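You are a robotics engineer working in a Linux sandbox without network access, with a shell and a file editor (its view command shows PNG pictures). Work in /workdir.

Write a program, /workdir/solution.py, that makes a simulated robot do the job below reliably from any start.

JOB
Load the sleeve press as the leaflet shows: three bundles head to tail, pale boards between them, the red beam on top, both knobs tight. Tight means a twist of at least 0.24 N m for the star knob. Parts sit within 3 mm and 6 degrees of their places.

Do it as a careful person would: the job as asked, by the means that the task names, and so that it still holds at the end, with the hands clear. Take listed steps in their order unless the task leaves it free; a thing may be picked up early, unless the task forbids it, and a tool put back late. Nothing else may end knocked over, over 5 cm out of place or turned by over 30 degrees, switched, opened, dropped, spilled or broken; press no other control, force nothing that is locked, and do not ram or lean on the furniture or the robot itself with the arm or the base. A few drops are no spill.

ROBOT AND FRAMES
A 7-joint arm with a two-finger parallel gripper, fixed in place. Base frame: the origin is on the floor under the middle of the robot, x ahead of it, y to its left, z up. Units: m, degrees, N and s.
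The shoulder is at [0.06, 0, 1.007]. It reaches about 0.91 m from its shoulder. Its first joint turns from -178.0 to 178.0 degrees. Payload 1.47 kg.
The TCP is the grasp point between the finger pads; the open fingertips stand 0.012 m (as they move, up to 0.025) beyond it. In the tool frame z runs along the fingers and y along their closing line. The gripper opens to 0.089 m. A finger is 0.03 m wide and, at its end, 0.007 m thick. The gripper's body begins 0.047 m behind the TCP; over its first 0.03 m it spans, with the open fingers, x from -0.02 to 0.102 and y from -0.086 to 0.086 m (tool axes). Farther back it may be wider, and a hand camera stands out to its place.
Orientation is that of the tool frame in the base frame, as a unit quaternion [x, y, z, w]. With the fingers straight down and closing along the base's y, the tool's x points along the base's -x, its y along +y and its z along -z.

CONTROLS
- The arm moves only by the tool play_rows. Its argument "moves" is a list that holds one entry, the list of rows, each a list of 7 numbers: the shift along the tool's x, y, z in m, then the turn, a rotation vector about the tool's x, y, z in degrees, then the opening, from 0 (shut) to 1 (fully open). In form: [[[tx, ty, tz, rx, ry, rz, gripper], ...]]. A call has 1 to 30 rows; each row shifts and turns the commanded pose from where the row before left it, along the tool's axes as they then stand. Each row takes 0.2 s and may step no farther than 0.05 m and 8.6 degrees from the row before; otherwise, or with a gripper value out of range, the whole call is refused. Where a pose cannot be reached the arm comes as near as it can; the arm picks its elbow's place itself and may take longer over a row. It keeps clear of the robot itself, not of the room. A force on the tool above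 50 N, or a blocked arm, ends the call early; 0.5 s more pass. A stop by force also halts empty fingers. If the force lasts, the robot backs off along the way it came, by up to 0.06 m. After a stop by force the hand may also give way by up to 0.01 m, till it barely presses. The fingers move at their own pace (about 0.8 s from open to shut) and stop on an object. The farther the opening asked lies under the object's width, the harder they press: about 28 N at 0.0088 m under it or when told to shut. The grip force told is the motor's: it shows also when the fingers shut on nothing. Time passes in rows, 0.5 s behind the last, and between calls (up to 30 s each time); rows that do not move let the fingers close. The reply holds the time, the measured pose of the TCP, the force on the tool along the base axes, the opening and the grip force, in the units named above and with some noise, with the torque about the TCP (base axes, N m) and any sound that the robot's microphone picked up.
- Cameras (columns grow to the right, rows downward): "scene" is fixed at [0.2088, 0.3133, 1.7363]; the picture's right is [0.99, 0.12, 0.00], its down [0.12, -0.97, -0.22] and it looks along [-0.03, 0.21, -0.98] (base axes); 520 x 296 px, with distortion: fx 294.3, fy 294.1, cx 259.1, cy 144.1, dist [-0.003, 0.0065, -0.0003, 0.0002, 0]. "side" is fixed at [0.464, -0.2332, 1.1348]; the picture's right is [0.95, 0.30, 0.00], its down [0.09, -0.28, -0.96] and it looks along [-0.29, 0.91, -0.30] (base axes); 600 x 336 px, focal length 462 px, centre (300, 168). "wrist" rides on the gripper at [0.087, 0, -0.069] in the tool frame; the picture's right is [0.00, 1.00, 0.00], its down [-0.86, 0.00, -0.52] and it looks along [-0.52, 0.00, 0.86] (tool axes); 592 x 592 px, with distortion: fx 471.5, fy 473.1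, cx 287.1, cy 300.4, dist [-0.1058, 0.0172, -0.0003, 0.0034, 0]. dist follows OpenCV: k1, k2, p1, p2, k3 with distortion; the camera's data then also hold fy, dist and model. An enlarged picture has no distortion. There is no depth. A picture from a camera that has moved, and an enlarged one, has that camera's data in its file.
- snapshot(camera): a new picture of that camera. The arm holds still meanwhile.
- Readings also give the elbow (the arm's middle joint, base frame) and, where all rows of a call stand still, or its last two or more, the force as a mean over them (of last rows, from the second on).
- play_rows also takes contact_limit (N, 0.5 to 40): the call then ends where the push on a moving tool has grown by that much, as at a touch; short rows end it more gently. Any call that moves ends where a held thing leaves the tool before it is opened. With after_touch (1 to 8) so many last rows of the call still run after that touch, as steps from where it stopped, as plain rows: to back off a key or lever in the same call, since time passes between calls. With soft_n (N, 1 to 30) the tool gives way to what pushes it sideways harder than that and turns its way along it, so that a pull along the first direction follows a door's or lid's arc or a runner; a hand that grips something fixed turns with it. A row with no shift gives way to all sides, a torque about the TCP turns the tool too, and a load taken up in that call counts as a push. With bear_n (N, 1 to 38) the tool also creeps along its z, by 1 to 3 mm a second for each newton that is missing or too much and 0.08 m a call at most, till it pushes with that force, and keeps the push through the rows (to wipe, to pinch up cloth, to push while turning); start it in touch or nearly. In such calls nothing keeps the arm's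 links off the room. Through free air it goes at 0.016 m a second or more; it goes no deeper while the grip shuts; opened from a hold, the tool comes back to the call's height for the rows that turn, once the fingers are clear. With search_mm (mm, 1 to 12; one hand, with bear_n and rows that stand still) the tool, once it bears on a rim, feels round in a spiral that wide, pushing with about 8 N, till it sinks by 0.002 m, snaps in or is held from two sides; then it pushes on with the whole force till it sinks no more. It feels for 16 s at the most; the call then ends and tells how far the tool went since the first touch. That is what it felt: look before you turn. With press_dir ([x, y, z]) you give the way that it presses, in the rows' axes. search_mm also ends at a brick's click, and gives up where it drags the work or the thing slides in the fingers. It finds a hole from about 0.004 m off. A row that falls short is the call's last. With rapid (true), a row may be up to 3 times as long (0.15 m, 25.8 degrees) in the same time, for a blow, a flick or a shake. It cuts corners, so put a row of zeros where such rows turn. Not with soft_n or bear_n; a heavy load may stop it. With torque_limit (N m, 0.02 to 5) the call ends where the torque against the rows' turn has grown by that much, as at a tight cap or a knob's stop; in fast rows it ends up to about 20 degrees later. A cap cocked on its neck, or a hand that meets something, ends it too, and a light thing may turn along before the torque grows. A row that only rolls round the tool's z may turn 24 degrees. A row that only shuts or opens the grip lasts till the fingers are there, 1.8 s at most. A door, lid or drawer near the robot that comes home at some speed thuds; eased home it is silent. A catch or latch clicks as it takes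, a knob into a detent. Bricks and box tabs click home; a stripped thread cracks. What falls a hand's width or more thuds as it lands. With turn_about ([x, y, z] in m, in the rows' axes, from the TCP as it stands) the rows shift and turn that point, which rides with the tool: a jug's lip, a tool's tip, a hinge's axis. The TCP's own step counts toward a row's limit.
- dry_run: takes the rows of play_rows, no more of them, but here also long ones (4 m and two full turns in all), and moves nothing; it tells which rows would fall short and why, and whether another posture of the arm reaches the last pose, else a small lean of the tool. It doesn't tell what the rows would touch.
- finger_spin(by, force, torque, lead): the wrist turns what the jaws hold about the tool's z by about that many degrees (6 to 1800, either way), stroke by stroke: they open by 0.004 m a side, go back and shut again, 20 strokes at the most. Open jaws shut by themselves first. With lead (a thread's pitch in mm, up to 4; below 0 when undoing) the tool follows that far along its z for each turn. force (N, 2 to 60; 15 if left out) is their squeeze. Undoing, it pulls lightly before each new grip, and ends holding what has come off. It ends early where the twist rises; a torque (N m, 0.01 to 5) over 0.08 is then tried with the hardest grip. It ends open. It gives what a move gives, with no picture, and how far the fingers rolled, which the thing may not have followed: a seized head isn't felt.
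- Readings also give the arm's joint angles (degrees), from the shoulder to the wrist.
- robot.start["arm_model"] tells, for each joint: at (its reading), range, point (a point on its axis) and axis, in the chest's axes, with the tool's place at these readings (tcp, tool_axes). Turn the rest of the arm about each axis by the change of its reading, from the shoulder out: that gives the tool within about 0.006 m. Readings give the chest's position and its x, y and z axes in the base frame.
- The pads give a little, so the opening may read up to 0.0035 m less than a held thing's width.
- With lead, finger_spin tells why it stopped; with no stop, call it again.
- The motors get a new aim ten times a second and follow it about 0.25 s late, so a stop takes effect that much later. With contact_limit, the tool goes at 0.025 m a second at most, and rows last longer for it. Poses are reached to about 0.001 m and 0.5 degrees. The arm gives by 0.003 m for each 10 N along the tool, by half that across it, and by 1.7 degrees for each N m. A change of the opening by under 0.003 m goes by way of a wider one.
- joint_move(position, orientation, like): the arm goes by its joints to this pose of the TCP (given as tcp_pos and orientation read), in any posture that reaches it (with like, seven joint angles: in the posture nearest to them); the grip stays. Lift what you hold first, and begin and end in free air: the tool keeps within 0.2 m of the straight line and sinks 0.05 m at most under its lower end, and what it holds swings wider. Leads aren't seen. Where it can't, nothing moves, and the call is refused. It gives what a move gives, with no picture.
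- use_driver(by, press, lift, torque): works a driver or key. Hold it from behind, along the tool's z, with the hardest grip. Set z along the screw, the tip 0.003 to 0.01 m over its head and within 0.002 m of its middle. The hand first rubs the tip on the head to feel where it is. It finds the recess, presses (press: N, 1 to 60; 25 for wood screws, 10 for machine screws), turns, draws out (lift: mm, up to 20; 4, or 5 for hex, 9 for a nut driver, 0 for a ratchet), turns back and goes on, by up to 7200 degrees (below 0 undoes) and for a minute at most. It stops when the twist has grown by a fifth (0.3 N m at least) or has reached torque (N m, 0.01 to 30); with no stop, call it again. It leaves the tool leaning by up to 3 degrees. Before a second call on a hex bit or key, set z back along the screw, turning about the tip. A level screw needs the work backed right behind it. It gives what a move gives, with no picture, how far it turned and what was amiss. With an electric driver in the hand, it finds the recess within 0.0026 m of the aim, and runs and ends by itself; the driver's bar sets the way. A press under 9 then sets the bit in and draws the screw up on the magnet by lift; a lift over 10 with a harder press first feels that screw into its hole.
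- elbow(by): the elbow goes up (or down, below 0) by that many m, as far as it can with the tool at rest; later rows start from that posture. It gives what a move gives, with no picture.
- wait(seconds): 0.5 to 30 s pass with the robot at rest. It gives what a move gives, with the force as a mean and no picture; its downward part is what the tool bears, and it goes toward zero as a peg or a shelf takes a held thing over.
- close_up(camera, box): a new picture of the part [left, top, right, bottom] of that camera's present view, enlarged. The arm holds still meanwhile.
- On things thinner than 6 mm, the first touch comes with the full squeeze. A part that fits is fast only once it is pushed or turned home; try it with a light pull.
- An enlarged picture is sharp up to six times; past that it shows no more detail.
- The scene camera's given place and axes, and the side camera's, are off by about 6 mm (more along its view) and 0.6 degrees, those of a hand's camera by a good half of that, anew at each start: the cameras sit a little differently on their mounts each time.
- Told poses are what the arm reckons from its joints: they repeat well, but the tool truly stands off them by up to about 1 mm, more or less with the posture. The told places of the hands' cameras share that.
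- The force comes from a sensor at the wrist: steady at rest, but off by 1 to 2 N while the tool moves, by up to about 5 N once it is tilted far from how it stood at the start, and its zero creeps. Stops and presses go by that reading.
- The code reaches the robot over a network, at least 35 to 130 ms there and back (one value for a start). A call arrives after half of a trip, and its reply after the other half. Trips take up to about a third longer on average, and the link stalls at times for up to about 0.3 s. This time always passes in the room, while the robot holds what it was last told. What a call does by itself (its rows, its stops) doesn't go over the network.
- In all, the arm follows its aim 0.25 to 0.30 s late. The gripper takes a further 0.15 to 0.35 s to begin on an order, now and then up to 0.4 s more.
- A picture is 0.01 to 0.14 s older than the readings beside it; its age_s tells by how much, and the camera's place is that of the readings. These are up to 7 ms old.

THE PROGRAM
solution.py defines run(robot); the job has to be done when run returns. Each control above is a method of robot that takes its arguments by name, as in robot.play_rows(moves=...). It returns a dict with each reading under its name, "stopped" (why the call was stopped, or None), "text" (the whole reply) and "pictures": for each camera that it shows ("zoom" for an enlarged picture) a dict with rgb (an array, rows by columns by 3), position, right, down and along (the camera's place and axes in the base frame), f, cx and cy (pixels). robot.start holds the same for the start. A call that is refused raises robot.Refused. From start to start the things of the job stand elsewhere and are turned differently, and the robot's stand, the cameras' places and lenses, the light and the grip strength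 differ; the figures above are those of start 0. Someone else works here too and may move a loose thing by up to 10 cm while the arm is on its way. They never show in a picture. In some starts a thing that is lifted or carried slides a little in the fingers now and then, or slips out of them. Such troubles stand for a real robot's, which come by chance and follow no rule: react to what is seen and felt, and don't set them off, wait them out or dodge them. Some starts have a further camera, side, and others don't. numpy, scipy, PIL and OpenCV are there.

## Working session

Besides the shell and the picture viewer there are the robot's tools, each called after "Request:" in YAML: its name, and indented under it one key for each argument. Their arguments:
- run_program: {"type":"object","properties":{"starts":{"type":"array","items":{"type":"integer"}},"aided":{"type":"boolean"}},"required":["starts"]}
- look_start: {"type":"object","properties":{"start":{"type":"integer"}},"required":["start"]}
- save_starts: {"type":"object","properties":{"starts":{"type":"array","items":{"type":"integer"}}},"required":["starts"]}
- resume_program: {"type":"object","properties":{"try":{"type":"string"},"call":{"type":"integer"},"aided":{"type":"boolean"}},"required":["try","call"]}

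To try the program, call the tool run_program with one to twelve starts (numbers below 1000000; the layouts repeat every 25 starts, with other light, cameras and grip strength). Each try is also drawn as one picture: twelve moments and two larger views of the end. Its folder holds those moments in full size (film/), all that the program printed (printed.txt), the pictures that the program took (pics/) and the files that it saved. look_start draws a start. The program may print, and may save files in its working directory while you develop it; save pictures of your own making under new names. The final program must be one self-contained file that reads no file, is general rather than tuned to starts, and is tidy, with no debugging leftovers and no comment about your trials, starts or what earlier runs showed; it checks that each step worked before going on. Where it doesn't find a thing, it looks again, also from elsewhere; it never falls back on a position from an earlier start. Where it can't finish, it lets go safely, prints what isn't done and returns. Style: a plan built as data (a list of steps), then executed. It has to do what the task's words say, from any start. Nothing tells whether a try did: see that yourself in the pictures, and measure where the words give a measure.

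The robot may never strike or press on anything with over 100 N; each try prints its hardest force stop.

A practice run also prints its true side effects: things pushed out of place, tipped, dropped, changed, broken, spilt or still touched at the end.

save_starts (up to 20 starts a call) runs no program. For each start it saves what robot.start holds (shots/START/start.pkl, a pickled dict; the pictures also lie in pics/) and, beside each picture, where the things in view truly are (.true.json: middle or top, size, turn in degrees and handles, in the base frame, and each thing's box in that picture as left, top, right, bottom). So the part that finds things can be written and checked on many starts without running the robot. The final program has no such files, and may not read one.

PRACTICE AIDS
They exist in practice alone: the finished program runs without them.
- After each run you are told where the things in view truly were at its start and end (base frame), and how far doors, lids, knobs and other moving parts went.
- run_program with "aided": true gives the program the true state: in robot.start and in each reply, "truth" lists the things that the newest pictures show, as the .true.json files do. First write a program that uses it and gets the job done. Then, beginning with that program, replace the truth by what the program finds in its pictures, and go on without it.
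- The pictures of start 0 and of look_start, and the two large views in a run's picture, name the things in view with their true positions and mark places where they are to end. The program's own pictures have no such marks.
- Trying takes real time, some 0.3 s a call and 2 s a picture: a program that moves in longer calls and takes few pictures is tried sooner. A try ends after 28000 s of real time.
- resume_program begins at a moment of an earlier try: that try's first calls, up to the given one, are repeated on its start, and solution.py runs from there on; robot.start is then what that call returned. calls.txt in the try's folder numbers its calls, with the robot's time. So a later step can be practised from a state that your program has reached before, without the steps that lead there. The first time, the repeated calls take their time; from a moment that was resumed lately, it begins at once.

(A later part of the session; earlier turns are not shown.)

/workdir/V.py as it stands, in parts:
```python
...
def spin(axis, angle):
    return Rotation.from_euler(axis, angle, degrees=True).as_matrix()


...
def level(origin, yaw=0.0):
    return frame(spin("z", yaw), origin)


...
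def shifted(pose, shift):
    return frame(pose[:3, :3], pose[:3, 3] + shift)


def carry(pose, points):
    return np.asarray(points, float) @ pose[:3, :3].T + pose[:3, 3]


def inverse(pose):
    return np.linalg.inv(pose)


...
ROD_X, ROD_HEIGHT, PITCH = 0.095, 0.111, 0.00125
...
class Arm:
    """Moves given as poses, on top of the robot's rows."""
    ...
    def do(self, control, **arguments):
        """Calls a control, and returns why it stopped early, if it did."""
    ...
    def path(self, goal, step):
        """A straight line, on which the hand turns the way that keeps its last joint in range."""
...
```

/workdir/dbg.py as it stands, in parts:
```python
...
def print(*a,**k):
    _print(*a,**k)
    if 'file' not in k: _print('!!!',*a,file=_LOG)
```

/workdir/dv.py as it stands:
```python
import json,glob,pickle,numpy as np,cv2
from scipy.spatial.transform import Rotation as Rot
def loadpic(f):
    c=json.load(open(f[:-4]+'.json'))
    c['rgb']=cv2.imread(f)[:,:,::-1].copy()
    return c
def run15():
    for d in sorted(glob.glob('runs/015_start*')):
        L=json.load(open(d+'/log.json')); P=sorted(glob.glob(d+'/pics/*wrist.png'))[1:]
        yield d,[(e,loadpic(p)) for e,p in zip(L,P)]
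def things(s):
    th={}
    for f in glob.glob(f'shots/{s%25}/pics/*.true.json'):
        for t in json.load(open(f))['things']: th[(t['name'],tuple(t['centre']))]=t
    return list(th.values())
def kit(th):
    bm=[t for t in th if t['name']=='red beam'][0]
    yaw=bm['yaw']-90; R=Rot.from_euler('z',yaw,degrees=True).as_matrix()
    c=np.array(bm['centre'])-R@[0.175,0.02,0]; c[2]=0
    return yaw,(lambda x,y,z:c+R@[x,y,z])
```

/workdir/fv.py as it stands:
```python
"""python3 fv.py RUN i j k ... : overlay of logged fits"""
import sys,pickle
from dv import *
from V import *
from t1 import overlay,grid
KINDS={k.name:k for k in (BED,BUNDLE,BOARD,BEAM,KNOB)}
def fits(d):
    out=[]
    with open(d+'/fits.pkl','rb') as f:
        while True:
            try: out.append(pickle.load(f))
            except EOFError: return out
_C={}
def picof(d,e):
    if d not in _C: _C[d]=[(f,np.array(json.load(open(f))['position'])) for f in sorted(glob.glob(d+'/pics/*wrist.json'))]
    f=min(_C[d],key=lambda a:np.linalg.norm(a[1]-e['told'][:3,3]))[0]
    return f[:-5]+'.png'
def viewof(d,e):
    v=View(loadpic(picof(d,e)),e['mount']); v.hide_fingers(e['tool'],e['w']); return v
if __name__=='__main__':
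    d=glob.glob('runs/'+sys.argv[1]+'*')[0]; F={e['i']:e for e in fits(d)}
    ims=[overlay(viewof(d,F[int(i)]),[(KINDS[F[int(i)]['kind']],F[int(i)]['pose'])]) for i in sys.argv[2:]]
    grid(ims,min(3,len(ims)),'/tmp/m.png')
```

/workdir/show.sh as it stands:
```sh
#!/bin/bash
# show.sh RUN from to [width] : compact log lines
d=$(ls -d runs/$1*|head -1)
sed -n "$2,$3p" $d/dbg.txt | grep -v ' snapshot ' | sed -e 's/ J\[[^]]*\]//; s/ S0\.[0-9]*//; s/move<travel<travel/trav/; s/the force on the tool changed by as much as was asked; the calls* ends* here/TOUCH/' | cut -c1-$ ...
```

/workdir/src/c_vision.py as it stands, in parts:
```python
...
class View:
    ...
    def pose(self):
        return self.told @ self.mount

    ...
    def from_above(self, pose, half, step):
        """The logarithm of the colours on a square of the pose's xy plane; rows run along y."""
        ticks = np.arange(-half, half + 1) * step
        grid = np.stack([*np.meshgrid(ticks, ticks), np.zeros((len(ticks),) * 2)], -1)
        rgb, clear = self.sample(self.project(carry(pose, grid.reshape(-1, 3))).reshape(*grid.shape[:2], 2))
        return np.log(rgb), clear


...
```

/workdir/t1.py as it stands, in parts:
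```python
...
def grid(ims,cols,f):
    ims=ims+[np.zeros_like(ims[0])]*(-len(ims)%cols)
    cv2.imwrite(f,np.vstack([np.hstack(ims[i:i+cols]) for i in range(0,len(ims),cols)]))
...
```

```bash
cd /workdir && ./show.sh 020 100 110 230; ./show.sh 020 136 153;  ./show.sh 020 176 192; ./show.sh 020 214 231; ./show.sh 020 254 296;  ./show.sh 020 400 420
```

```text
  63 t103 feel<lower 22 {'contact_limit': 4} [-20.8 0.3 130.3 | h-180.0 t20.2] w56.0 F[0.1, 0.2, -1.0] stopped in row 3: the force on the tool changed by as much as was asked; the commanded pose now lies on the row's line, as far 
> lower short 90.1 [0.2 0.6 120.1 | 0.1 p-0.3 r0.2]
!!! lay the first board: the board stopped 90 mm above its place
  64 t104 free_hand<recover<carry_out wait {'seconds': 0.5} [-20.8 0.5 130.8 | h-180.0 t20.2] w56.0 F[-0.1, 0.3, -0.9] 
  65 t106 trav 3  [-20.1 0.3 157.4 | h179.9 t20.5] w56.0 F[-0.1, 0.2, -0.8] 
  66 t109 trav 14  [-177.5 41.2 156.9 | h89.6 t20.7] w56.0 F[0.1, 0.1, -0.9] 
  67 t111 trav 5  [-176.8 40.7 48.6 | h90.2 t20.1] w56.0 F[-0.3, 0.3, -0.8] 
  68 t113 feel<lay_down<free_hand 10 {'contact_limit': 4} [-178.0 42.2 13.9 | h89.8 t20.6] w56.0 F[0.2, 0.2, -0.1] stopped in row 10: the force on the tool changed by as much as was asked; the commanded pose now lies on the row's 
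  69 t115 grip<let_go<lay_down 2  [-178.0 42.2 13.9 | h89.8 t20.6] w70.4 F[0.1, 0.0, -0.1] 
  70 t116 move<let_go<lay_down 5  [-177.9 42.1 43.6 | h89.8 t20.6] w70.4 F[0.0, 0.1, -0.2] 
  71 t119 move<free_hand<recover 9  [-178.2 42.2 157.3 | h89.8 t20.6] w70.4 F[0.0, 0.1, -0.1] 
  87 t150 trav 14  [-21.2 -1.0 157.2 | h179.7 t20.2] w56.0 F[-0.1, 0.3, -0.8] 
    fit#26 measure_held board [-0.1 -0.9 147.3 | -0.3 p-0.1 r-0.1] 0.43/0.94
> measure_held board [-0.1 -0.9 147.3 | -0.3 p-0.1 r-0.1] in hand [-23.2   0.3   2. ]
  89 t152 move<settle<line_up 2  [-21.4 -0.3 135.4 | h-179.9 t20.2] w56.0 F[0.0, 0.1, -0.9] 
  90 t153 move<settle<line_up 2  [-21.4 -0.2 135.5 | h-179.9 t20.2] w56.0 F[-0.1, 0.3, -0.9] 
  91 t154 move<settle<line_up 2  [-20.7 -0.2 136.5 | h-179.9 t20.2] w56.0 F[-0.1, 0.1, -0.8] 
  92 t155 move<settle<line_up 2  [-20.9 -0.3 136.1 | h179.5 t20.2] w56.0 F[-0.1, 0.2, -0.9] 
    fit#27 measure_held board [0.3 -0.2 126.1 | -0.3 p-0.1 r0.4] 0.43/0.94
> measure_held board [0.3 -0.2 126.1 | -0.3 p-0.1 r0.4] in hand [-23.3   0.2   2. ]
  94 t160 feel<lower 22 {'contact_limit': 4} [-21.8 0.6 39.8 | h180.0 t20.4] w56.0 F[-0.4, 0.0, 0.3] stopped in row 22: the force on the tool changed by as much as was as
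> lower short -0.2 [-0.6 0.8 29.8 | 0.2 p0.1 r0.0]
  95 t162 grip<let_go<stack_up 2  [-21.8 0.7 39.8 | h180.0 t20.4] w70.4 F[0.0, 0.1, 0.1] 
  96 t163 move<let_go<stack_up 5  [-21.9 0.6 69.9 | h180.0 t20.4] w70.4 F[-0.2, 0.2, -0.1] 
  97 t165 move<stack_up<carry_out 4  [-21.5 0.8 157.0 | h180.0 t20.4] w70.4 F[-0.1, 0.3, -0.1] 
    fit#28 stack_up board [-0.6 0.8 30.3 | -0.0 p-0.1 r-0.0] 1.00/0.83
    fit#35 measure_held bundle [1.5 0.8 147.4 | 179.6 p0.8 r-0.0] 0.72/0.83
> measure_held bundle [1.5 0.8 147.4 | 179.6 p0.8 r-0.0] in hand [1.5 0.5 9.6]
  112 t192 move<settle<line_up 4  [3.8 -1.0 71.0 | h180.0 t13.9] w45.6 F[0.2, 0.2, -0.8] 
  113 t193 move<settle<line_up 2  [3.3 -0.7 71.2 | h180.0 t13.3] w45.6 F[0.0, 0.3, -0.5] 
  114 t194 move<settle<line_up 2  [3.8 0.5 71.2 | h180.0 t13.3] w45.6 F[0.0, 0.3, -0.4] 
  115 t195 move<settle<line_up 2  [3.3 -1.0 71.3 | h180.0 t13.7] w45.6 F[0.0, 0.3, -0.4] 
    fit#36 measure_held bundle [-0.2 -0.4 62.4 | 179.6 p-0.1 r-0.1] 0.71/0.89
> measure_held bundle [-0.2 -0.4 62.4 | 179.6 p-0.1 r-0.1] in hand [1.3 0.5 9.4]
  117 t197 feel<lower 5 {'contact_limit': 4} [3.9 -0.4 59.4 | h-179.9 t13.9] w45.6 F[0.0, 0.1, 0.8] stopped in row 5: the force on the tool changed by as much as was aske
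> lower short 0.5 [0.3 0.2 50.5 | 179.8 p-0.3 r-0.1]
  118 t198 grip<let_go<stack_up 2  [3.9 -0.5 59.4 | h-179.9 t13.8] w60.0 F[0.1, 0.3, 0.2] 
  119 t200 move<let_go<stack_up 5  [3.7 0.1 89.1 | h-179.9 t13.8] w60.0 F[0.0, 0.2, 0.0] 
  120 t202 move<stack_up<carry_out 4  [3.6 -0.3 157.5 | h-179.9 t13.8] w60.0 F[-0.1, 0.3, 0.0] 
    fit#37 stack_up bundle [0.1 0.5 49.8 | -180.0 p-0.1 r-0.0] 1.00/0.92
  133 t222 trav 14  [-21.0 -0.6 156.4 | h179.5 t20.4] w56.0 F[-0.1, 0.5, -0.7] 
    fit#44 measure_held board [0.2 -0.7 146.2 | -0.5 p0.1 r0.1] 0.43/0.94
> measure_held board [0.2 -0.7 146.2 | -0.5 p0.1 r0.1] in hand [-23.4   0.    2.2]
  135 t223 move<settle<line_up 2  [-21.0 0.6 136.5 | h-179.4 t20.0] w56.0 F[0.1, 0.2, -0.7] 
  136 t224 move<settle<line_up 2  [-21.3 -0.4 135.7 | h-179.9 t20.5] w56.0 F[0.0, 0.3, -0.8] 
  137 t225 move<settle<line_up 2  [-21.5 -0.5 136.7 | h180.0 t20.0] w56.0 F[-0.1, 0.3, -0.8] 
  138 t226 move<settle<line_up 2  [-20.7 0.3 135.2 | h-179.9 t20.6] w56.0 F[0.1, 0.4, -0.6] 
    fit#45 measure_held board [0.4 0.4 124.8 | -0.1 p0.3 r-0.1] 0.43/0.94
> measure_held board [0.4 0.4 124.8 | -0.1 p0.3 r-0.1] in hand [-23.4   0.1   2.3]
  140 t230 feel<lower 15 {'contact_limit': 4} [-21.6 0.6 70.8 | h-179.9 t20.3] w56.0 F[0.1, 0.4, 0.4] stopped in row 15: the force on the tool changed by as much as was a
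> lower short 0.5 [-0.4 0.7 60.5 | -0.0 p-0.0 r0.1]
  141 t232 grip<let_go<stack_up 2  [-21.5 0.6 70.8 | h-179.9 t20.3] w70.4 F[0.0, 0.2, 0.2] 
  142 t233 move<let_go<stack_up 5  [-21.4 -0.1 100.4 | h-179.9 t20.3] w70.4 F[0.0, 0.2, 0.1] 
  143 t236 move<stack_up<carry_out 3  [-21.7 0.8 156.2 | h-179.7 t20.3] w70.4 F[0.0, 0.3, 0.1] 
    fit#46 stack_up board [-0.4 0.7 60.2 | 0.0 p0.0 r-0.0] 0.82/0.83
    fit#53 measure_held bundle [-1.4 -0.4 146.6 | 0.1 p-1.8 r-0.1] 0.56/1.00
> measure_held bundle [-1.4 -0.4 146.6 | 0.1 p-1.8 r-0.1] in hand [ 2.2 -0.2  9.3]
  158 t256 move<settle<line_up 3  [4.8 -0.1 101.5 | h-180.0 t14.4] w45.6 F[0.1, 0.4, -0.4] 
  159 t257 move<settle<line_up 2  [4.7 -0.1 99.8 | h-179.9 t14.5] w45.6 F[0.1, 0.4, -0.4] 
  160 t258 move<settle<line_up 2  [3.6 0.3 101.0 | h179.5 t14.4] w45.6 F[0.0, 0.2, -0.3] 
  161 t260 move<settle<line_up 2  [4.9 0.1 100.4 | h-179.9 t14.9] w45.6 F[0.0, 0.3, -0.5] 
    fit#54 measure_held bundle [0.6 0.0 91.8 | -0.0 p0.3 r0.3] 0.56/1.00
> measure_held bundle [0.6 0.0 91.8 | -0.0 p0.3 r0.3] in hand [ 1.9 -0.1  9.4]
  163 t261 feel<lower 5 {'contact_limit': 4} [3.3 1.0 89.5 | h-180.0 t14.1] w45.6 F[-0.1, 0.4, 1.1] stopped in row 5: the force on the tool changed by as much as was aske
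> lower short 0.8 [-0.9 0.9 80.8 | -0.2 p-0.5 r-0.2]
  164 t263 grip<let_go<stack_up 2  [3.3 0.9 89.6 | h-180.0 t14.1] w60.4 F[0.0, 0.2, 0.1] 
  165 t265 move<let_go<stack_up 5  [3.5 0.9 119.6 | h180.0 t14.0] w60.4 F[0.0, 0.3, 0.1] 
  166 t266 move<stack_up<carry_out 3  [4.2 1.2 156.4 | h180.0 t14.0] w60.4 F[0.0, 0.3, -0.1] 
    fit#55 stack_up bundle [-1.0 0.7 79.9 | -0.1 p-0.5 r0.0] 1.00/0.92
===== lay the red beam
  168 t270 trav 15  [175.9 51.8 156.4 | h90.1 t7.8] w56.0 F[0.0, 0.1, -0.1] 
  169 t272 trav 3  [176.2 52.3 121.9 | h89.5 t7.9] w56.0 F[0.0, 0.2, 0.1] 
    fit#56 follow beam [175.2 21.1 11.4 | 90.0 p-0.3 r0.0] 1.00/0.88
    fit#57 follow beam [175.2 20.7 10.0 | 90.0 p0.0 r0.0] 1.00/0.96
> follow beam [175.2 20.7 10.0 | 90.0 p0.0 r0.0] off 1.3
  171 t274 move<pick<fetch 4  [175.6 51.9 56.9 | h90.1 t8.3] w56.0 F[0.2, 0.2, 0.1] 
    fit#58 follow beam [174.9 20.3 10.3 | 90.0 p0.4 r-0.0] 0.73/0.97
    fit#59 follow beam [174.9 20.3 10.0 | 90.0 p0.0 r-0.0] 0.73/0.98
> follow beam [174.9 20.3 10.0 | 90.0 p0.0 r-0.0] off 0.5
  173 t275 move<pick<fetch 2  [174.1 52.1 50.0 | h90.1 t8.3] w56.0 F[0.1, 0.2, 0.0] 
  174 t277 feel<pick<fetch 7 {'contact_limit': 5} [175.2 52.0 22.1 | h90.1 t7.7] w56.0 F[0.1, 0.3, 0.1] 
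    fit#60 follow beam [175.1 20.0 10.0 | 90.1 p0.4 r0.0] 0.58/0.92
    fit#61 follow beam [175.0 20.0 10.0 | 90.0 p0.0 r-0.0] 0.58/0.96
> follow beam [175.0 20.0 10.0 | 90.0 p0.0 r-0.0] off 0.3
  176 t280 grip<pick<fetch 2  [175.2 52.0 22.4 | h90.1 t7.8] w40.0 F[0.8, 0.4, 0.5] 
  177 t281 move<pick<fetch 5  [175.5 51.7 34.5 | h90.1 t7.9] w40.0 F[0.1, 0.1, -3.7] 
  178 t284 trav 8  [175.1 51.8 156.3 | h90.1 t7.8] w40.0 F[0.1, 0.1, -3.7] 
  179 t287 trav 14  [-31.7 -0.1 157.2 | h-179.9 t8.1] w40.0 F[0.1, 0.1, -3.6] 
    fit#62 measure_held beam [1.1 -0.1 143.2 | 180.0 p-0.6 r0.2] 0.32/0.40
!!! lay the red beam: the beam can't be made out in the fingers
  181 t289 free_hand<recover<carry_out wait {'seconds': 0.5} [-31.5 0.0 157.1 | h180.0 t8.1] w40.0 F[0.0, 0.3, -3.6] 
  251 t416 trav 8  [174.4 51.5 157.0 | h89.9 t7.9] w40.0 F[0.1, 0.1, -3.7] 
  252 t418 raise_elbow<travel<travel elbow {'by': 0.3} [174.3 51.5 156.8 | h89.9 t7.9] w40.0 F[0.0, 0.2, -3.6] out of reach, approached as far as the arm can: row 1
  253 t421 trav 14  [-31.2 1.5 156.4 | h179.7 t8.1] w40.0 F[0.2, 0.1, -3.4] 
    fit#83 measure_held beam [0.2 1.3 144.0 | 179.8 p-0.5 r0.0] 0.43/0.96
> measure_held beam [0.2 1.3 144.0 | 179.8 p-0.5 r0.0] in hand [-32.8  -0.    7.9]
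  255 t422 move<settle<line_up 2  [-31.8 -0.2 144.7 | h-179.9 t7.3] w40.0 F[0.1, 0.2, -3.5] 
  256 t424 move<settle<line_up 2  [-31.2 0.5 144.5 | h179.6 t7.6] w40.0 F[0.1, 0.2, -3.3] 
  257 t425 move<settle<line_up 2  [-31.5 -0.4 143.8 | h-179.9 t7.9] w40.0 F[0.1, 0.3, -3.6] 
  258 t426 move<settle<line_up 2  [-31.5 0.6 144.3 | h179.6 t7.5] w40.0 F[-0.1, 0.2, -3.6] 
    fit#84 measure_held beam [0.1 0.8 131.9 | 179.8 p0.1 r-0.2] 0.43/0.96
> measure_held beam [0.1 0.8 131.9 | 179.8 p0.1 r-0.2] in hand [-33.    0.3   8.1]
  260 t428 feel<lower 9 {'contact_limit': 4} [-32.4 -0.2 109.4 | h179.6 t7.6] w40.0 F[0.0, -0.3, -1.5] stopped in row 9: the force on the tool changed by as much as was a
> lower short 0.9 [-0.8 -0.1 96.9 | 179.8 p0.0 r-0.1]
  261 t430 grip<let_go<stack_up 2  [-32.5 -0.1 109.5 | h179.6 t7.5] w54.5 F[-0.1, 0.3, 0.1] 
  262 t432 move<let_go<stack_up 5  [-31.9 -0.3 139.0 | h179.6 t7.5] w54.5 F[0.1, 0.3, 0.1] 
  263 t432 move<stack_up<carry_out 2  [-31.7 -0.2 157.1 | h179.6 t7.5] w54.5 F[0.0, 0.2, 0.0] 
    fit#85 stack_up beam [-0.5 0.1 96.3 | 179.7 p-0.1 r-0.0] 0.86/0.82
===== screw on the left knob
```

```bash
cd /workdir && ./show.sh 020 420 560 330
```

```text
===== screw on the left knob
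  265 t434 raise_elbow<travel<travel elbow {'by': 0.3} [-32.1 -0.5 156.7 | h179.7 t7.6] w54.5 F[0.0, 0.4, 0.0] out of reach, approached as far as the arm can: row 1
  266 t438 trav 15  [261.7 -29.9 157.7 | h93.8 t0.3] w52.4 F[0.0, 0.3, 0.1] 
  267 t439 trav 3  [260.1 -29.6 116.3 | h93.9 t-0.3] w52.4 F[-0.1, 0.1, 0.3] 
    fit#86 follow knob [260.4 -29.2 5.6 | 109.1 p-0.0 r0.0] 0.68/1.00
    fit#87 follow knob [260.5 -29.5 5.0 | 109.1 p-0.0 r0.0] 0.68/1.00
> follow knob [260.5 -29.5 5.0 | 109.1 p-0.0 r0.0] off 0.9
  269 t441 move<pick<fetch 4  [261.1 -29.8 51.0 | h94.3 t-0.1] w52.4 F[0.1, 0.1, 0.1] 
    fit#88 follow knob [260.3 -29.2 6.0 | 109.2 p0.1 r0.0] 0.65/1.00
    fit#89 follow knob [260.4 -30.1 5.0 | 109.2 p0.0 r0.0] 0.65/1.00
> follow knob [260.4 -30.1 5.0 | 109.2 p0.0 r0.0] off 0.6
  271 t442 move<pick<fetch 2  [260.6 -29.6 44.4 | h94.3 t-0.1] w52.4 F[0.0, 0.1, 0.2] 
  272 t444 feel<pick<fetch 7 {'contact_limit': 5} [259.9 -30.4 16.3 | h93.8 t0.3] w52.4 F[0.1, 0.2, 0.3] 
    fit#90 follow knob [260.5 -29.2 6.5 | 109.0 p0.1 r-0.0] 0.65/1.00
    fit#91 follow knob [260.6 -31.0 5.0 | 109.0 p0.0 r0.0] 0.65/1.00
> follow knob [260.6 -31.0 5.0 | 109.0 p0.0 r0.0] off 1.0
  274 t446 grip<pick<fetch 2  [260.0 -30.4 16.4 | h93.8 t0.3] w36.0 F[0.0, 0.1, 0.3] 
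  275 t448 move<pick<fetch 5  [260.8 -30.4 28.8 | h93.8 t0.3] w36.0 F[0.0, 0.2, -0.2] 
  276 t450 trav 8  [260.8 -30.3 156.6 | h93.8 t0.3] w36.0 F[0.0, 0.1, -0.1] 
  277 t451 raise_elbow<travel<travel elbow {'by': 0.3} [260.7 -30.4 156.3 | h93.8 t0.3] w36.0 F[0.0, 0.1, 0.0] out of reach, approached as far as the arm can: row 1
  278 t454 trav 13  [-94.8 -1.0 158.4 | h127.7 t0.1] w36.0 F[-0.1, 0.1, 0.0] 
    fit#92 measure_held knob [-94.7 -0.7 148.6 | 143.0 p0.1 r0.2] 0.53/1.00
> measure_held knob [-94.7 -0.7 148.6 | 143.0 p0.1 r0.2] in hand [0.1 0.3 9.7]
  280 t455 move<settle<line_up 2  [-94.4 -0.2 145.9 | h127.7 t0.1] w36.0 F[0.0, 0.0, 0.0] 
  281 t456 move<settle<line_up 2  [-95.5 -0.1 146.1 | h127.7 t0.1] w36.0 F[-0.1, 0.0, -0.2] 
  282 t458 move<settle<line_up 2  [-95.5 -0.1 146.2 | h127.7 t0.1] w36.0 F[0.0, 0.0, 0.0] 
  283 t459 move<settle<line_up 2  [-94.9 -1.3 146.2 | h127.7 t0.1] w36.0 F[0.2, 0.0, -0.2] 
    fit#93 measure_held knob [-95.1 -0.1 136.3 | 143.2 p-0.1 r0.2] 0.53/1.00
> measure_held knob [-95.1 -0.1 136.3 | 143.2 p-0.1 r0.2] in hand [1.  0.6 9.9]
  285 t460 feel<lower 3 {'contact_limit': 4} [-95.0 -1.0 144.1 | h127.7 t0.1] w36.0 F[0.0, -0.2, 0.7] stopped in row 3: the force on the tool changed by as much as was asked; the commanded pose now lies on the row's line, as far along as the tool got
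> lower short 2.2 [-95.2 0.2 134.2 | 143.2 p-0.1 r0.2]
  286 t464 screw_on<carry_out<carry_out 5 {'bear_n': 8, 'search_mm': 4} [-93.5 -0.6 136.3 | h127.5 t0.4] w36.0 F[0.8, 0.5, 0.8] the tool went since the first touch: [0.0, -0.002, -0.0077] / stopped in row 5: it sank and bears again, or is held from two sides; the commanded pose is now the measured one
  287 t531 screw_on<carry_out<carry_out finger_spin {'by': np.float64(1177.1), 'lead': 1.2} [-94.5 -0.2 133.2 | h-2.3 t0.3] w53.6 F[0.0, 0.1, 0.1] fingers rolled: 1030.0 / strokes: 7
  288 t595 screw_on<carry_out<carry_out finger_spin {'by': np.float64(1177.1), 'lead': 1.2} [-94.7 -0.1 131.7 | h-2.4 t0.2] w53.6 F[0.0, 0.0, 0.2] fingers rolled: 900.0 / strokes: 6
  289 t597 move<screw_on<carry_out 4  [-94.4 -0.1 156.7 | h-2.3 t-0.0] w51.6 F[-0.2, 0.0, 0.1] 
===== screw on the right knob
  290 t598 trav 2  [-94.2 -0.3 170.9 | h-2.3 t-0.0] w51.6 F[0.0, 0.0, 0.1] 
  291 t599 raise_elbow<travel<travel elbow {'by': 0.3} [-94.2 -0.3 170.8 | h-2.4 t-0.0] w51.6 F[0.0, 0.0, 0.0] out of reach, approached as far as the arm can: row 1
  292 t603 trav 15  [261.5 57.7 169.8 | h94.7 t-0.1] w51.6 F[-0.1, 0.0, 0.1] 
  293 t604 trav 3  [260.5 56.1 116.3 | h94.1 t0.1] w51.6 F[-0.1, 0.0, 0.2] 
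    fit#94 follow knob [260.8 55.5 5.5 | 109.1 p0.0 r0.0] 0.68/1.00
    fit#95 follow knob [260.8 55.2 5.0 | 109.1 p0.0 r0.0] 0.68/1.00
> follow knob [260.8 55.2 5.0 | 109.1 p0.0 r0.0] off 1.1
  295 t606 move<pick<fetch 4  [260.9 54.5 50.9 | h94.1 t0.0] w51.6 F[0.0, 0.1, 0.2] 
    fit#96 follow knob [260.7 55.7 6.1 | 109.0 p0.1 r0.0] 0.65/1.00
    fit#97 follow knob [260.8 54.7 5.0 | 109.0 p0.0 r0.0] 0.65/1.00
> follow knob [260.8 54.7 5.0 | 109.0 p0.0 r0.0] off 0.5
  297 t607 move<pick<fetch 2  [260.8 54.8 44.8 | h93.5 t-0.1] w51.6 F[-0.2, -0.1, 0.3] 
  298 t609 feel<pick<fetch 7 {'contact_limit': 5} [261.0 55.1 15.1 | h94.1 t-0.1] w51.6 F[0.0, -0.1, 0.3] 
    fit#98 follow knob [260.6 55.9 6.4 | 108.8 p0.1 r-0.0] 0.65/1.00
    fit#99 follow knob [260.8 54.1 5.0 | 109.0 p0.0 r0.0] 0.64/1.00
> follow knob [260.8 54.1 5.0 | 109.0 p0.0 r0.0] off 0.7
  300 t612 grip<pick<fetch 2  [260.9 55.2 15.4 | h94.1 t-0.1] w35.6 F[0.0, 0.0, 0.2] 
  301 t613 move<pick<fetch 5  [261.0 54.9 27.8 | h94.0 t-0.1] w35.6 F[0.0, 0.0, -0.2] 
  302 t616 trav 9  [260.7 54.9 171.0 | h94.1 t-0.1] w35.6 F[-0.2, -0.1, -0.1] 
  303 t618 raise_elbow<travel<travel elbow {'by': 0.3} [260.9 54.9 171.2 | h94.1 t-0.0] w35.6 F[-0.2, 0.2, 0.0] out of reach, approached as far as the arm can: row 1
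  304 t620 trav 7  [95.1 0.3 170.6 | h110.3 t0.0] w35.6 F[-0.2, 0.0, -0.2] 
    fit#100 measure_held knob [95.7 0.0 161.0 | 124.9 p1.4 r0.1] 0.53/1.00
> measure_held knob [95.7 0.0 161.0 | 124.9 p1.4 r0.1] in hand [-0.5  0.5  9.5]
  306 t621 move<settle<line_up 2  [94.1 -0.2 145.6 | h110.3 t0.1] w35.6 F[-0.1, 0.0, -0.2] 
  307 t622 move<settle<line_up 2  [94.4 0.8 145.5 | h110.3 t0.0] w35.6 F[0.0, 0.0, -0.2] 
  308 t623 move<settle<line_up 2  [94.3 -0.1 145.6 | h110.3 t0.1] w35.6 F[0.0, -0.1, -0.1] 
  309 t624 move<settle<line_up 2  [94.3 -0.1 145.5 | h110.3 t0.0] w35.6 F[0.0, -0.1, -0.1] 
    fit#101 measure_held knob [94.2 0.7 136.6 | 125.2 p0.1 r-0.0] 0.53/0.86
> measure_held knob [94.2 0.7 136.6 | 125.2 p0.1 r-0.0] in hand [0.8 0.2 8.8]
  311 t625 move<settle<line_up 2  [95.3 -0.3 145.7 | h110.3 t0.0] w35.6 F[-0.1, 0.1, -0.1] 
  312 t626 move<settle<line_up 2  [95.1 -1.4 144.5 | h110.3 t0.0] w35.6 F[-0.1, 0.0, -0.1] 
  313 t628 move<settle<line_up 2  [95.5 -0.2 145.5 | h110.3 t0.0] w35.6 F[-0.1, 0.0, 0.0] 
  314 t629 move<settle<line_up 2  [95.0 -1.1 144.1 | h110.3 t0.0] w35.6 F[-0.1, 0.1, -0.1] 
    fit#102 measure_held knob [95.2 -0.5 135.8 | 125.5 p-0.1 r-0.0] 0.53/0.86
> measure_held knob [95.2 -0.5 135.8 | 125.5 p-0.1 r-0.0] in hand [0.6 0.4 8.3]
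  316 t630 feel<lower 3 {'contact_limit': 4} [95.0 -1.1 142.5 | h110.3 t0.1] w35.6 F[0.0, 0.5, 0.4] stopped in row 3: the force on the tool changed by as much as was asked; the commanded pose now lies on the row's line, as far along as the tool got
> lower short 2.2 [95.1 -0.4 134.2 | 125.5 p-0.3 r0.0]
  317 t637 screw_on<carry_out<carry_out 5 {'bear_n': 8, 'search_mm': 4} [94.4 -0.7 134.0 | h110.3 t0.9] w35.6 F[0.3, 0.5, 0.6] the tool went since the first touch: [-0.0002, -0.0001, -0.0006] / stopped in row 5: it sank and bears again, or is held from two sides; the commanded pose is now the measured one
  318 t704 screw_on<carry_out<carry_out finger_spin {'by': np.float64(1082.5), 'lead': 1.2} [94.0 -0.7 129.1 | h-40.0 t-0.1] w53.2 F[-0.2, -0.1, 0.2] fingers rolled: 1050.0 / strokes: 7
  319 t769 screw_on<carry_out<carry_out finger_spin {'by': np.float64(1082.5), 'lead': 1.2} [93.9 -0.1 125.3 | h-30.2 t0.1] w53.2 F[-0.3, 0.2, 0.1] fingers rolled: 890.0 / strokes: 6
  320 t770 move<screw_on<carry_out 4  [93.3 -0.2 150.7 | h-30.2 t0.1] w52.0 F[-0.4, 0.1, 0.2] 
===== tighten the right knob
  321 t772 trav 3  [93.3 -0.8 170.8 | h-30.2 t0.1] w52.0 F[-0.1, 0.1, 0.1] 
  322 t773 raise_elbow<travel<travel elbow {'by': 0.3} [93.7 -0.1 171.6 | h-30.2 t0.1] w52.0 F[-0.2, 0.1, 0.2] out of reach, approached as far as the arm can: row 1
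  323 t774 trav 2  [93.8 -0.2 170.4 | h-30.2 t0.1] w52.0 F[-0.3, 0.2, 0.2] 
  324 t775 trav 2  [93.4 -0.0 145.0 | h-30.2 t0.1] w52.0 F[-0.3, 0.2, 0.2] 
  325 t776 move<settle<tighten 2  [94.5 -0.0 125.5 | h-30.2 t0.1] w52.0 F[-0.3, 0.2, 0.2] 
  326 t777 move<settle<tighten 2  [93.5 -0.0 125.7 | h-30.2 t0.1] w52.0 F[-0.5, 0.1, 0.0] 
  327 t778 move<settle<tighten 2  [94.5 -0.0 124.4 | h-30.2 t0.1] w52.0 F[-0.3, 0.0, 0.2] 
  328 t779 move<settle<tighten 2  [93.4 0.1 125.7 | h-30.2 t0.1] w52.0 F[-0.2, 0.1, 0.1] 
  329 t806 tighten<carry_out<carry_out finger_spin {'by': 900, 'lead': 1.2, 'torque': 0.3} [94.1 -0.2 124.9 | h47.3 t-0.2] w52.8 F[-0.2, 0.2, 0.2] fingers rolled: 132.0 / strokes: 3 / stopped: the twist at the wrist rose to the torque asked for
  330 t807 move<tighten<carry_out 4  [94.2 -0.8 150.0 | h47.3 t-0.1] w52.8 F[-0.3, 0.2, -0.1] 
===== tighten the left knob
  331 t808 trav 3  [93.9 -0.6 170.2 | h47.3 t-0.1] w52.8 F[-0.4, 0.3, 0.1] 
  332 t810 raise_elbow<travel<travel elbow {'by': 0.3} [94.0 -0.0 171.2 | h47.3 t-0.2] w52.8 F[-0.2, 0.2, 0.1] out of reach, approached as far as the arm can: row 1
  333 t812 trav 9  [-95.2 -0.3 170.8 | h-2.3 t0.3] w52.8 F[-0.2, 0.1, 0.2] 
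  334 t813 trav 2  [-94.3 0.1 151.2 | h-2.8 t0.2] w52.8 F[-0.2, 0.1, 0.1] 
  335 t814 move<settle<tighten 2  [-94.4 0.3 131.9 | h-2.4 t-0.1] w52.8 F[-0.2, 0.2, 0.1] 
  336 t816 move<settle<tighten 2  [-94.9 0.0 131.6 | h-2.4 t0.4] w52.8 F[-0.1, 0.1, 0.0] 
  337 t842 tighten<carry_out<carry_out finger_spin {'by': 900, 'lead': 1.2, 'torque': 0.3} [-93.9 0.1 131.4 | h77.7 t0.0] w54.0 F[-0.2, 0.1, 0.2] fingers rolled: 132.0 / strokes: 3 / stopped: the twist at the wrist rose to the torque asked for
  338 t843 move<tighten<carry_out 4  [-94.2 -0.3 156.2 | h77.7 t0.1] w52.4 F[-0.4, 0.0, 0.2] 
===== check the right knob
  339 t844 trav 2  [-94.4 -0.1 171.4 | h77.7 t0.1] w52.4 F[-0.4, 0.2, -0.1] 
  340 t845 raise_elbow<travel<travel elbow {'by': 0.3} [-94.3 -0.1 170.9 | h77.7 t0.0] w52.4 F[-0.1, 0.0, 0.2] out of reach, approached as far as the arm can: row 1
  341 t849 trav 17  [94.6 -0.8 170.7 | h-30.3 t0.0] w52.4 F[-0.2, 0.2, 0.1] 
  342 t850 trav 2  [93.7 -0.5 144.9 | h-30.1 t0.1] w52.4 F[-0.3, 0.1, 0.1] 
  343 t852 move<settle<tighten 2  [94.5 0.4 125.3 | h-30.2 t0.1] w52.4 F[-0.3, 0.1, 0.2] 
  344 t853 move<settle<tighten 2  [94.6 -0.8 124.4 | h-30.2 t0.1] w52.4 F[-0.3, 0.1, 0.1] 
  345 t854 move<settle<tighten 2  [93.4 0.6 125.5 | h-30.2 t0.1] w52.4 F[-0.2, 0.1, 0.2] 
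  346 t855 move<settle<tighten 2  [94.4 -0.8 124.4 | h-30.2 t0.1] w52.4 F[-0.2, 0.2, 0.1] 
  347 t876 tighten<carry_out<carry_out finger_spin {'by': 900, 'lead': 1.2, 'torque': 0.3} [94.3 -0.6 124.6 | h139.9 t-0.5] w52.8 F[-0.3, 0.2, 0.0] fingers rolled: 0.0 / strokes: 2 / stopped: the twist at the wrist rose to the torque asked for
  348 t878 move<tighten<carry_out 4  [94.3 -0.8 149.7 | h139.9 t-0.5] w52.8 F[-0.1, 0.0, 0.1] 
===== check the left knob
  349 t879 trav 3  [94.4 -1.2 170.7 | h139.9 t-0.5] w52.8 F[-0.1, 0.1, 0.1] 
  350 t881 raise_elbow<travel<travel elbow {'by': 0.3} [94.5 -0.9 171.1 | h140.1 t-0.7] w52.8 F[-0.3, 0.3, 0.0] out of reach, approached as far as the arm can: row 1
  351 t886 trav 22  [-93.5 0.3 171.6 | h-2.6 t-0.2] w52.8 F[-0.2, 0.1, 0.0] 
  352 t887 trav 2  [-94.4 0.0 151.5 | h-2.6 t0.3] w52.8 F[-0.3, 0.1, 0.0] 
  353 t888 move<settle<tighten 2  [-93.4 0.6 131.1 | h-2.1 t0.3] w52.8 F[-0.3, 0.1, 0.0] 
  354 t889 move<settle<tighten 2  [-94.0 -0.6 131.1 | h-2.6 t-0.2] w52.8 F[-0.1, -0.1, 0.2] 
  355 t890 move<settle<tighten 2  [-93.9 0.4 131.4 | h-2.6 t0.3] w52.8 F[-0.3, 0.0, 0.2] 
  356 t912 tighten<carry_out<carry_out finger_spin {'by': 900, 'lead': 1.2, 'torque': 0.3} [-93.8 -0.1 131.7 | h165.4 t-0.4] w53.2 F[-0.1, 0.2, 0.2] fingers rolled: 10.0 / strokes: 2 / stopped: the twist at the wrist rose to the torque asked for
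  357 t914 move<tighten<carry_out 4  [-93.2 0.2 157.0 | h165.4 t-0.3] w52.0 F[-0.2, 0.1, 0.1] 
===== take the hand away
  358 t915 trav 2  [-93.7 -0.6 170.9 | h165.4 t-0.3] w88.8 F[-0.1, 0.0, 0.2] 
  359 t916 raise_elbow<travel<travel elbow {'by': 0.3} [-93.4 -0.4 170.8 | h165.4 t-0.3] w88.8 F[-0.3, 0.2, 0.2] out of reach, approached as far as the arm can: row 1
  360 t920 trav 15  [-0.6 -85.4 234.7 | h89.8 t20.0] w88.8 F[-0.1, 0.1, 0.0] 
!!! The press is loaded and both knobs are tight.
```

```bash
cd /workdir && python3 fv.py 020 19 27 62 83 54 93 && sed -n '55,66p' runs/020_start4/calls.txt | cut -c1-150; cat shots/4/pics/000_wrist.true.json | head -c 900
```

```text
55 91.9 s play_rows
56 93.6 s play_rows
57 95.8 s play_rows
58 99.3 s play_rows
59 99.4 s snapshot
60 100.6 s play_rows
61 101.7 s play_rows
62 101.8 s snapshot
63 103.2 s play_rows
64 104.3 s wait
65 105.5 s play_rows
66 109.0 s play_rows
{"time_s": 0.0, "things": [{"name": "yellow strapped bundle", "centre": [0.387, 0.46, 0.762], "size": [0.15, 0.057, 0.02], "yaw": -87.0, "tilt": 0, "foot_top_z": [0.752, 0.772], "box": [419, 132, 606, 208]}, {"name": "pale pressing board", "centre": [0.555, 0.532, 0.767], "size": [0.22, 0.056, 0.01], "yaw": 0.0, "tilt": 0, "foot_top_z": [0.762, 0.772], "box": [497, 232, 607, 419]}, {"name": "yellow strapped bundle", "centre": [0.387, 0.27, 0.762], "size": [0.15, 0.057, 0.02], "yaw": -92.0, "tilt": 0, "foot_top_z": [0.752, 0.772], "box": [189, 122, 382, 197]}, {"name": "pale pressing board", "centre": [0.555, 0.447, 0.767], "size": [0.22, 0.056, 0.01], "yaw": 0.0, "tilt": 0, "foot_top_z": [0.762, 0.772], "box": [418, 230, 520, 419]}, {"name": "yellow strapped bundle", "centre": [0.387, 0.08, 0.762], "size": [0.15, 0.057, 0.02], "yaw": -86.0, "tilt": 0, "foot_top_z": [0.752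, 0.772], "box":
```

View /tmp/m.png

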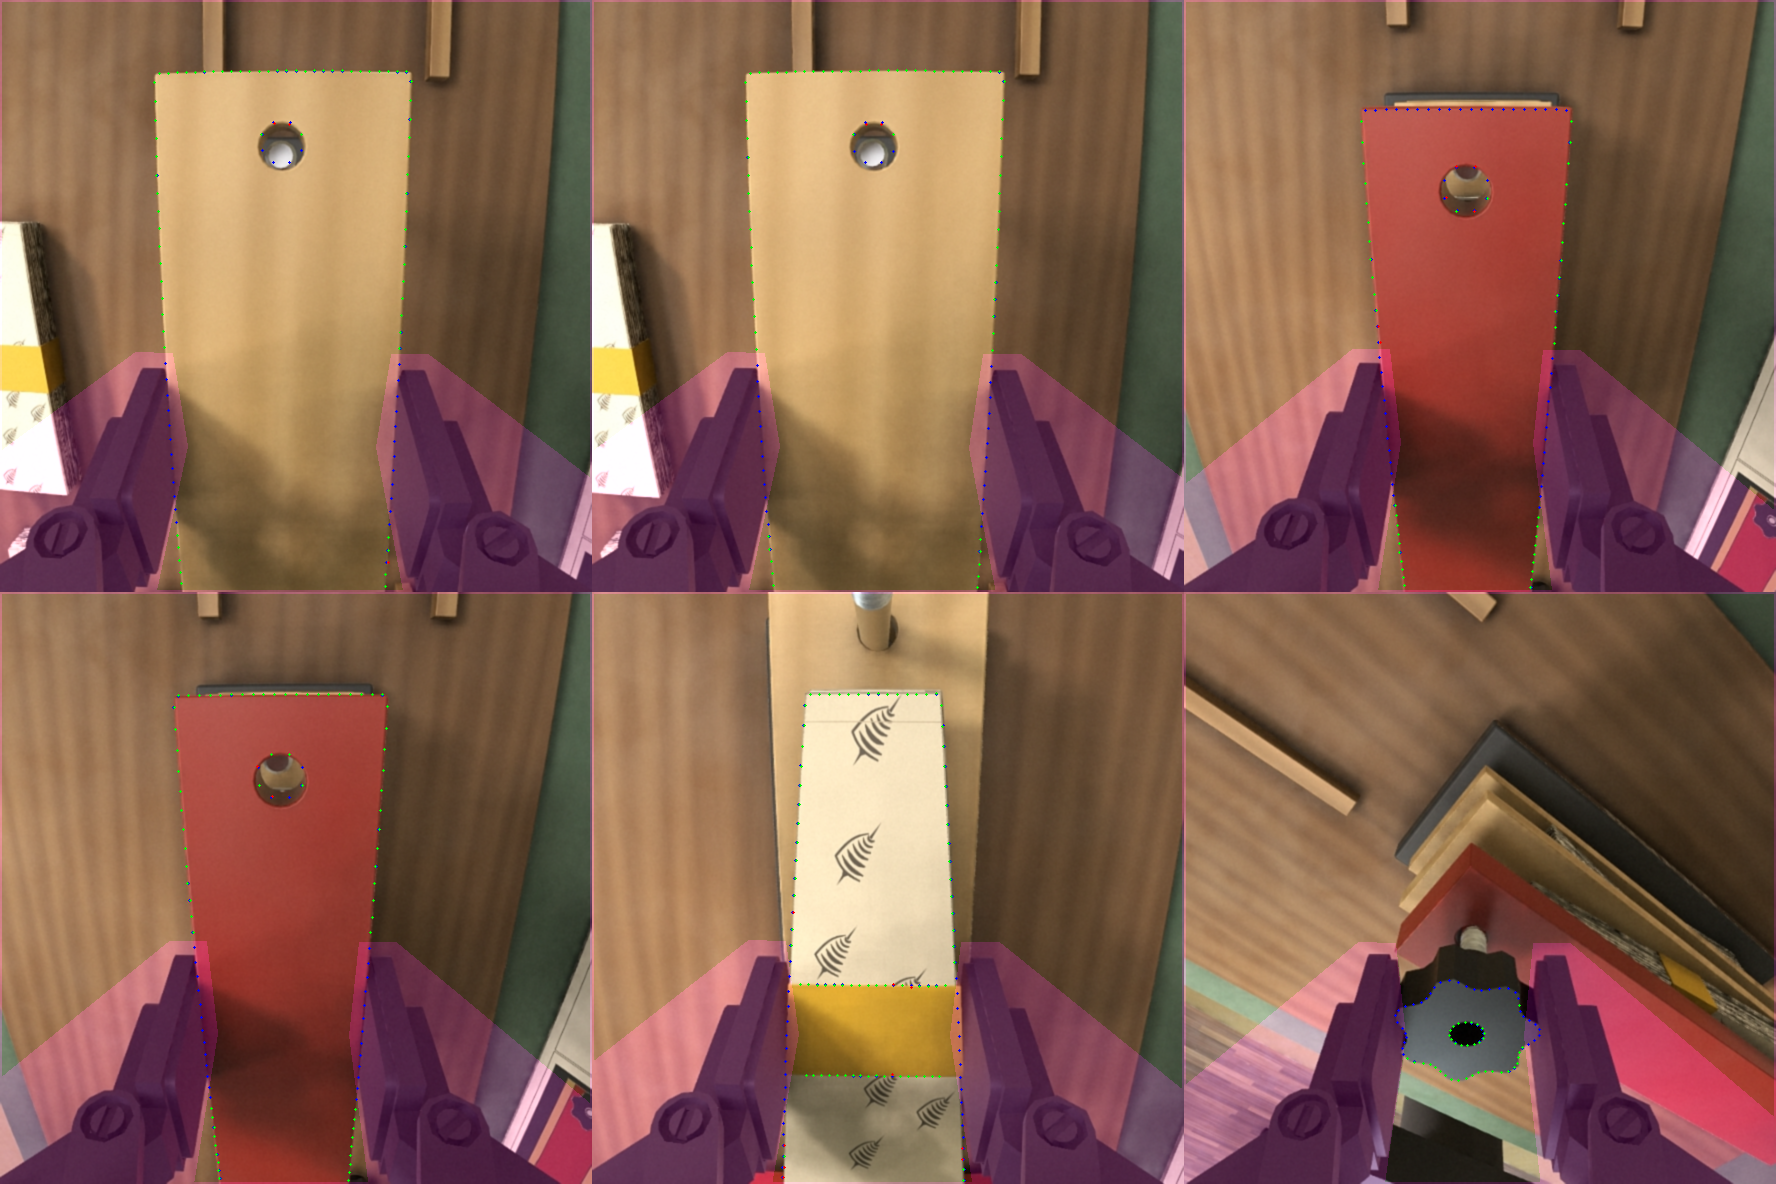

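```bash
cd /workdir && cat > /tmp/a.py <<'E'
import sys; sys.path.insert(0,'/workdir')
from fv import *
d='runs/020_start4'; F={e['i']:e for e in fits(d)}
ims=[]
for i in (19,27,45,11,28,55):
    e=F[i]; v=viewof(d,e); P=e['press']
    for x in (-ROD_X,):
        c=P@level((x,0,ROD_HEIGHT))
        im,_=v.from_above(c,150,0.00007); im=np.clip(np.exp(im)-8,0,255).astype(np.uint8)[::-1,:,::-1].copy()
        for r in (3,4): cv2.circle(im,(150,150),int(r/.07),(0,255,0),1)
        ims.append(im)
    print(i,carry(inverse(P),v.pose[:3,3])*1000)
grid(ims,6,'/tmp/m.png')
E
python3 /tmp/a.py
```

```text
19 [-80.70538907   2.04233593 233.64532141]
27 [-80.39229374   1.45192097 232.85283245]
45 [-79.58826257   2.24920327 232.55811215]
11 [-65.87779371   2.04430839 247.03024197]
28 [-80.89836264   2.75375655 254.04527663]
55 [-65.35003229   3.35343752 246.55855062]
```

View /tmp/m.png

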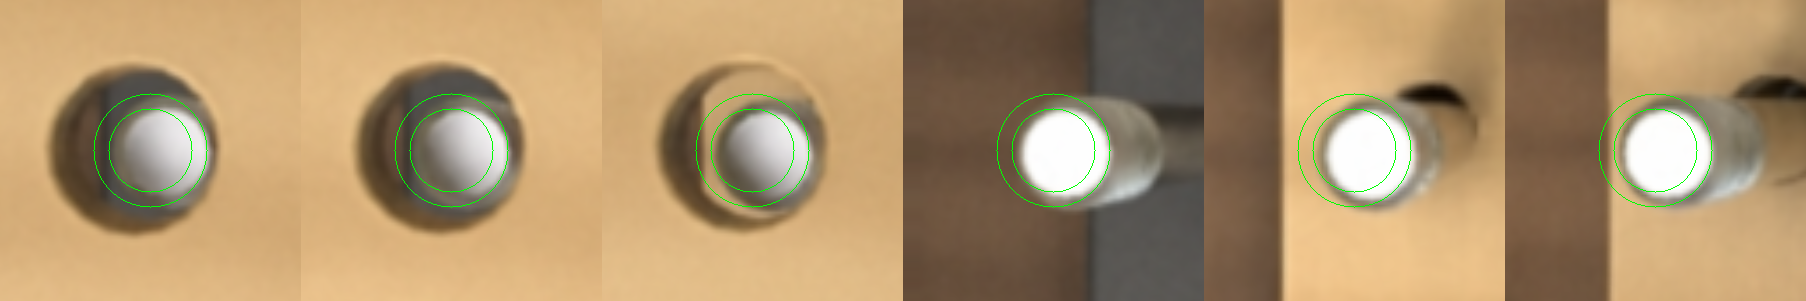

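```bash
cd /workdir && cat V.py > solution.py && cat >> solution.py <<'E'

def run(robot):
    arm = Arm(robot)
    cmd = arm.pose.copy(); base = cmd.copy()
    R = spin('z', 90)
    def go(label, shifts, **k):
        nonlocal cmd
        rows=[]
        for s in shifts:
            new = shifted(base, R.T @ np.array(s)/1000)
            st = inverse(cmd) @ new; cmd = new
            rows.append([*map(float, st[:3,3]),0,0,0,0.0])
        arm.do('play_rows', moves=[rows], **k)
        e = R @ (arm.pose-cmd)[:3,3]*1000
        r = R @ Rotation.from_matrix(arm.pose[:3,:3] @ cmd[:3,:3].T).as_rotvec(degrees=True)
        print(label, shifts[-1], e.round(1), r.round(2))
    go('still',[(0,0,0)]*2); go('still',[(0,0,0)]*10)
    for rep in range(2):
        go('up',[(0,0,20)]*2); go('down',[(0,0,15),(0,0,10),(0,0,5),(0,0,0),(0,0,0)],contact_limit=4); go('still',[(0,0,0)]*2)
    for s in [(.5,0,0),(1,0,0),(1.5,0,0),(1,0,0),(.5,0,0),(0,0,0),(0,.5,0),(0,1,0),(0,1.5,0),(0,1,0),(0,.5,0),(0,0,0)]:
        go('small',[s]*2)
    for s in [(1,0,0),(0,1,0),(-1,0,0),(0,-1,0),(0,0,0)]:
        go('down',[(s[0],s[1],10)]*2+[(s[0],s[1],5),s,s])
    for z in (-2,-4,-6,-8): go('step',[(0,0,z)]*2)
    for z in (0,20,40): go('rise',[(0,0,z)]*2)
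    for z in (30,20,10,0): go('slow',[(0,0,z+5),(0,0,z)],contact_limit=4)
E
```

```text
(no output)
```

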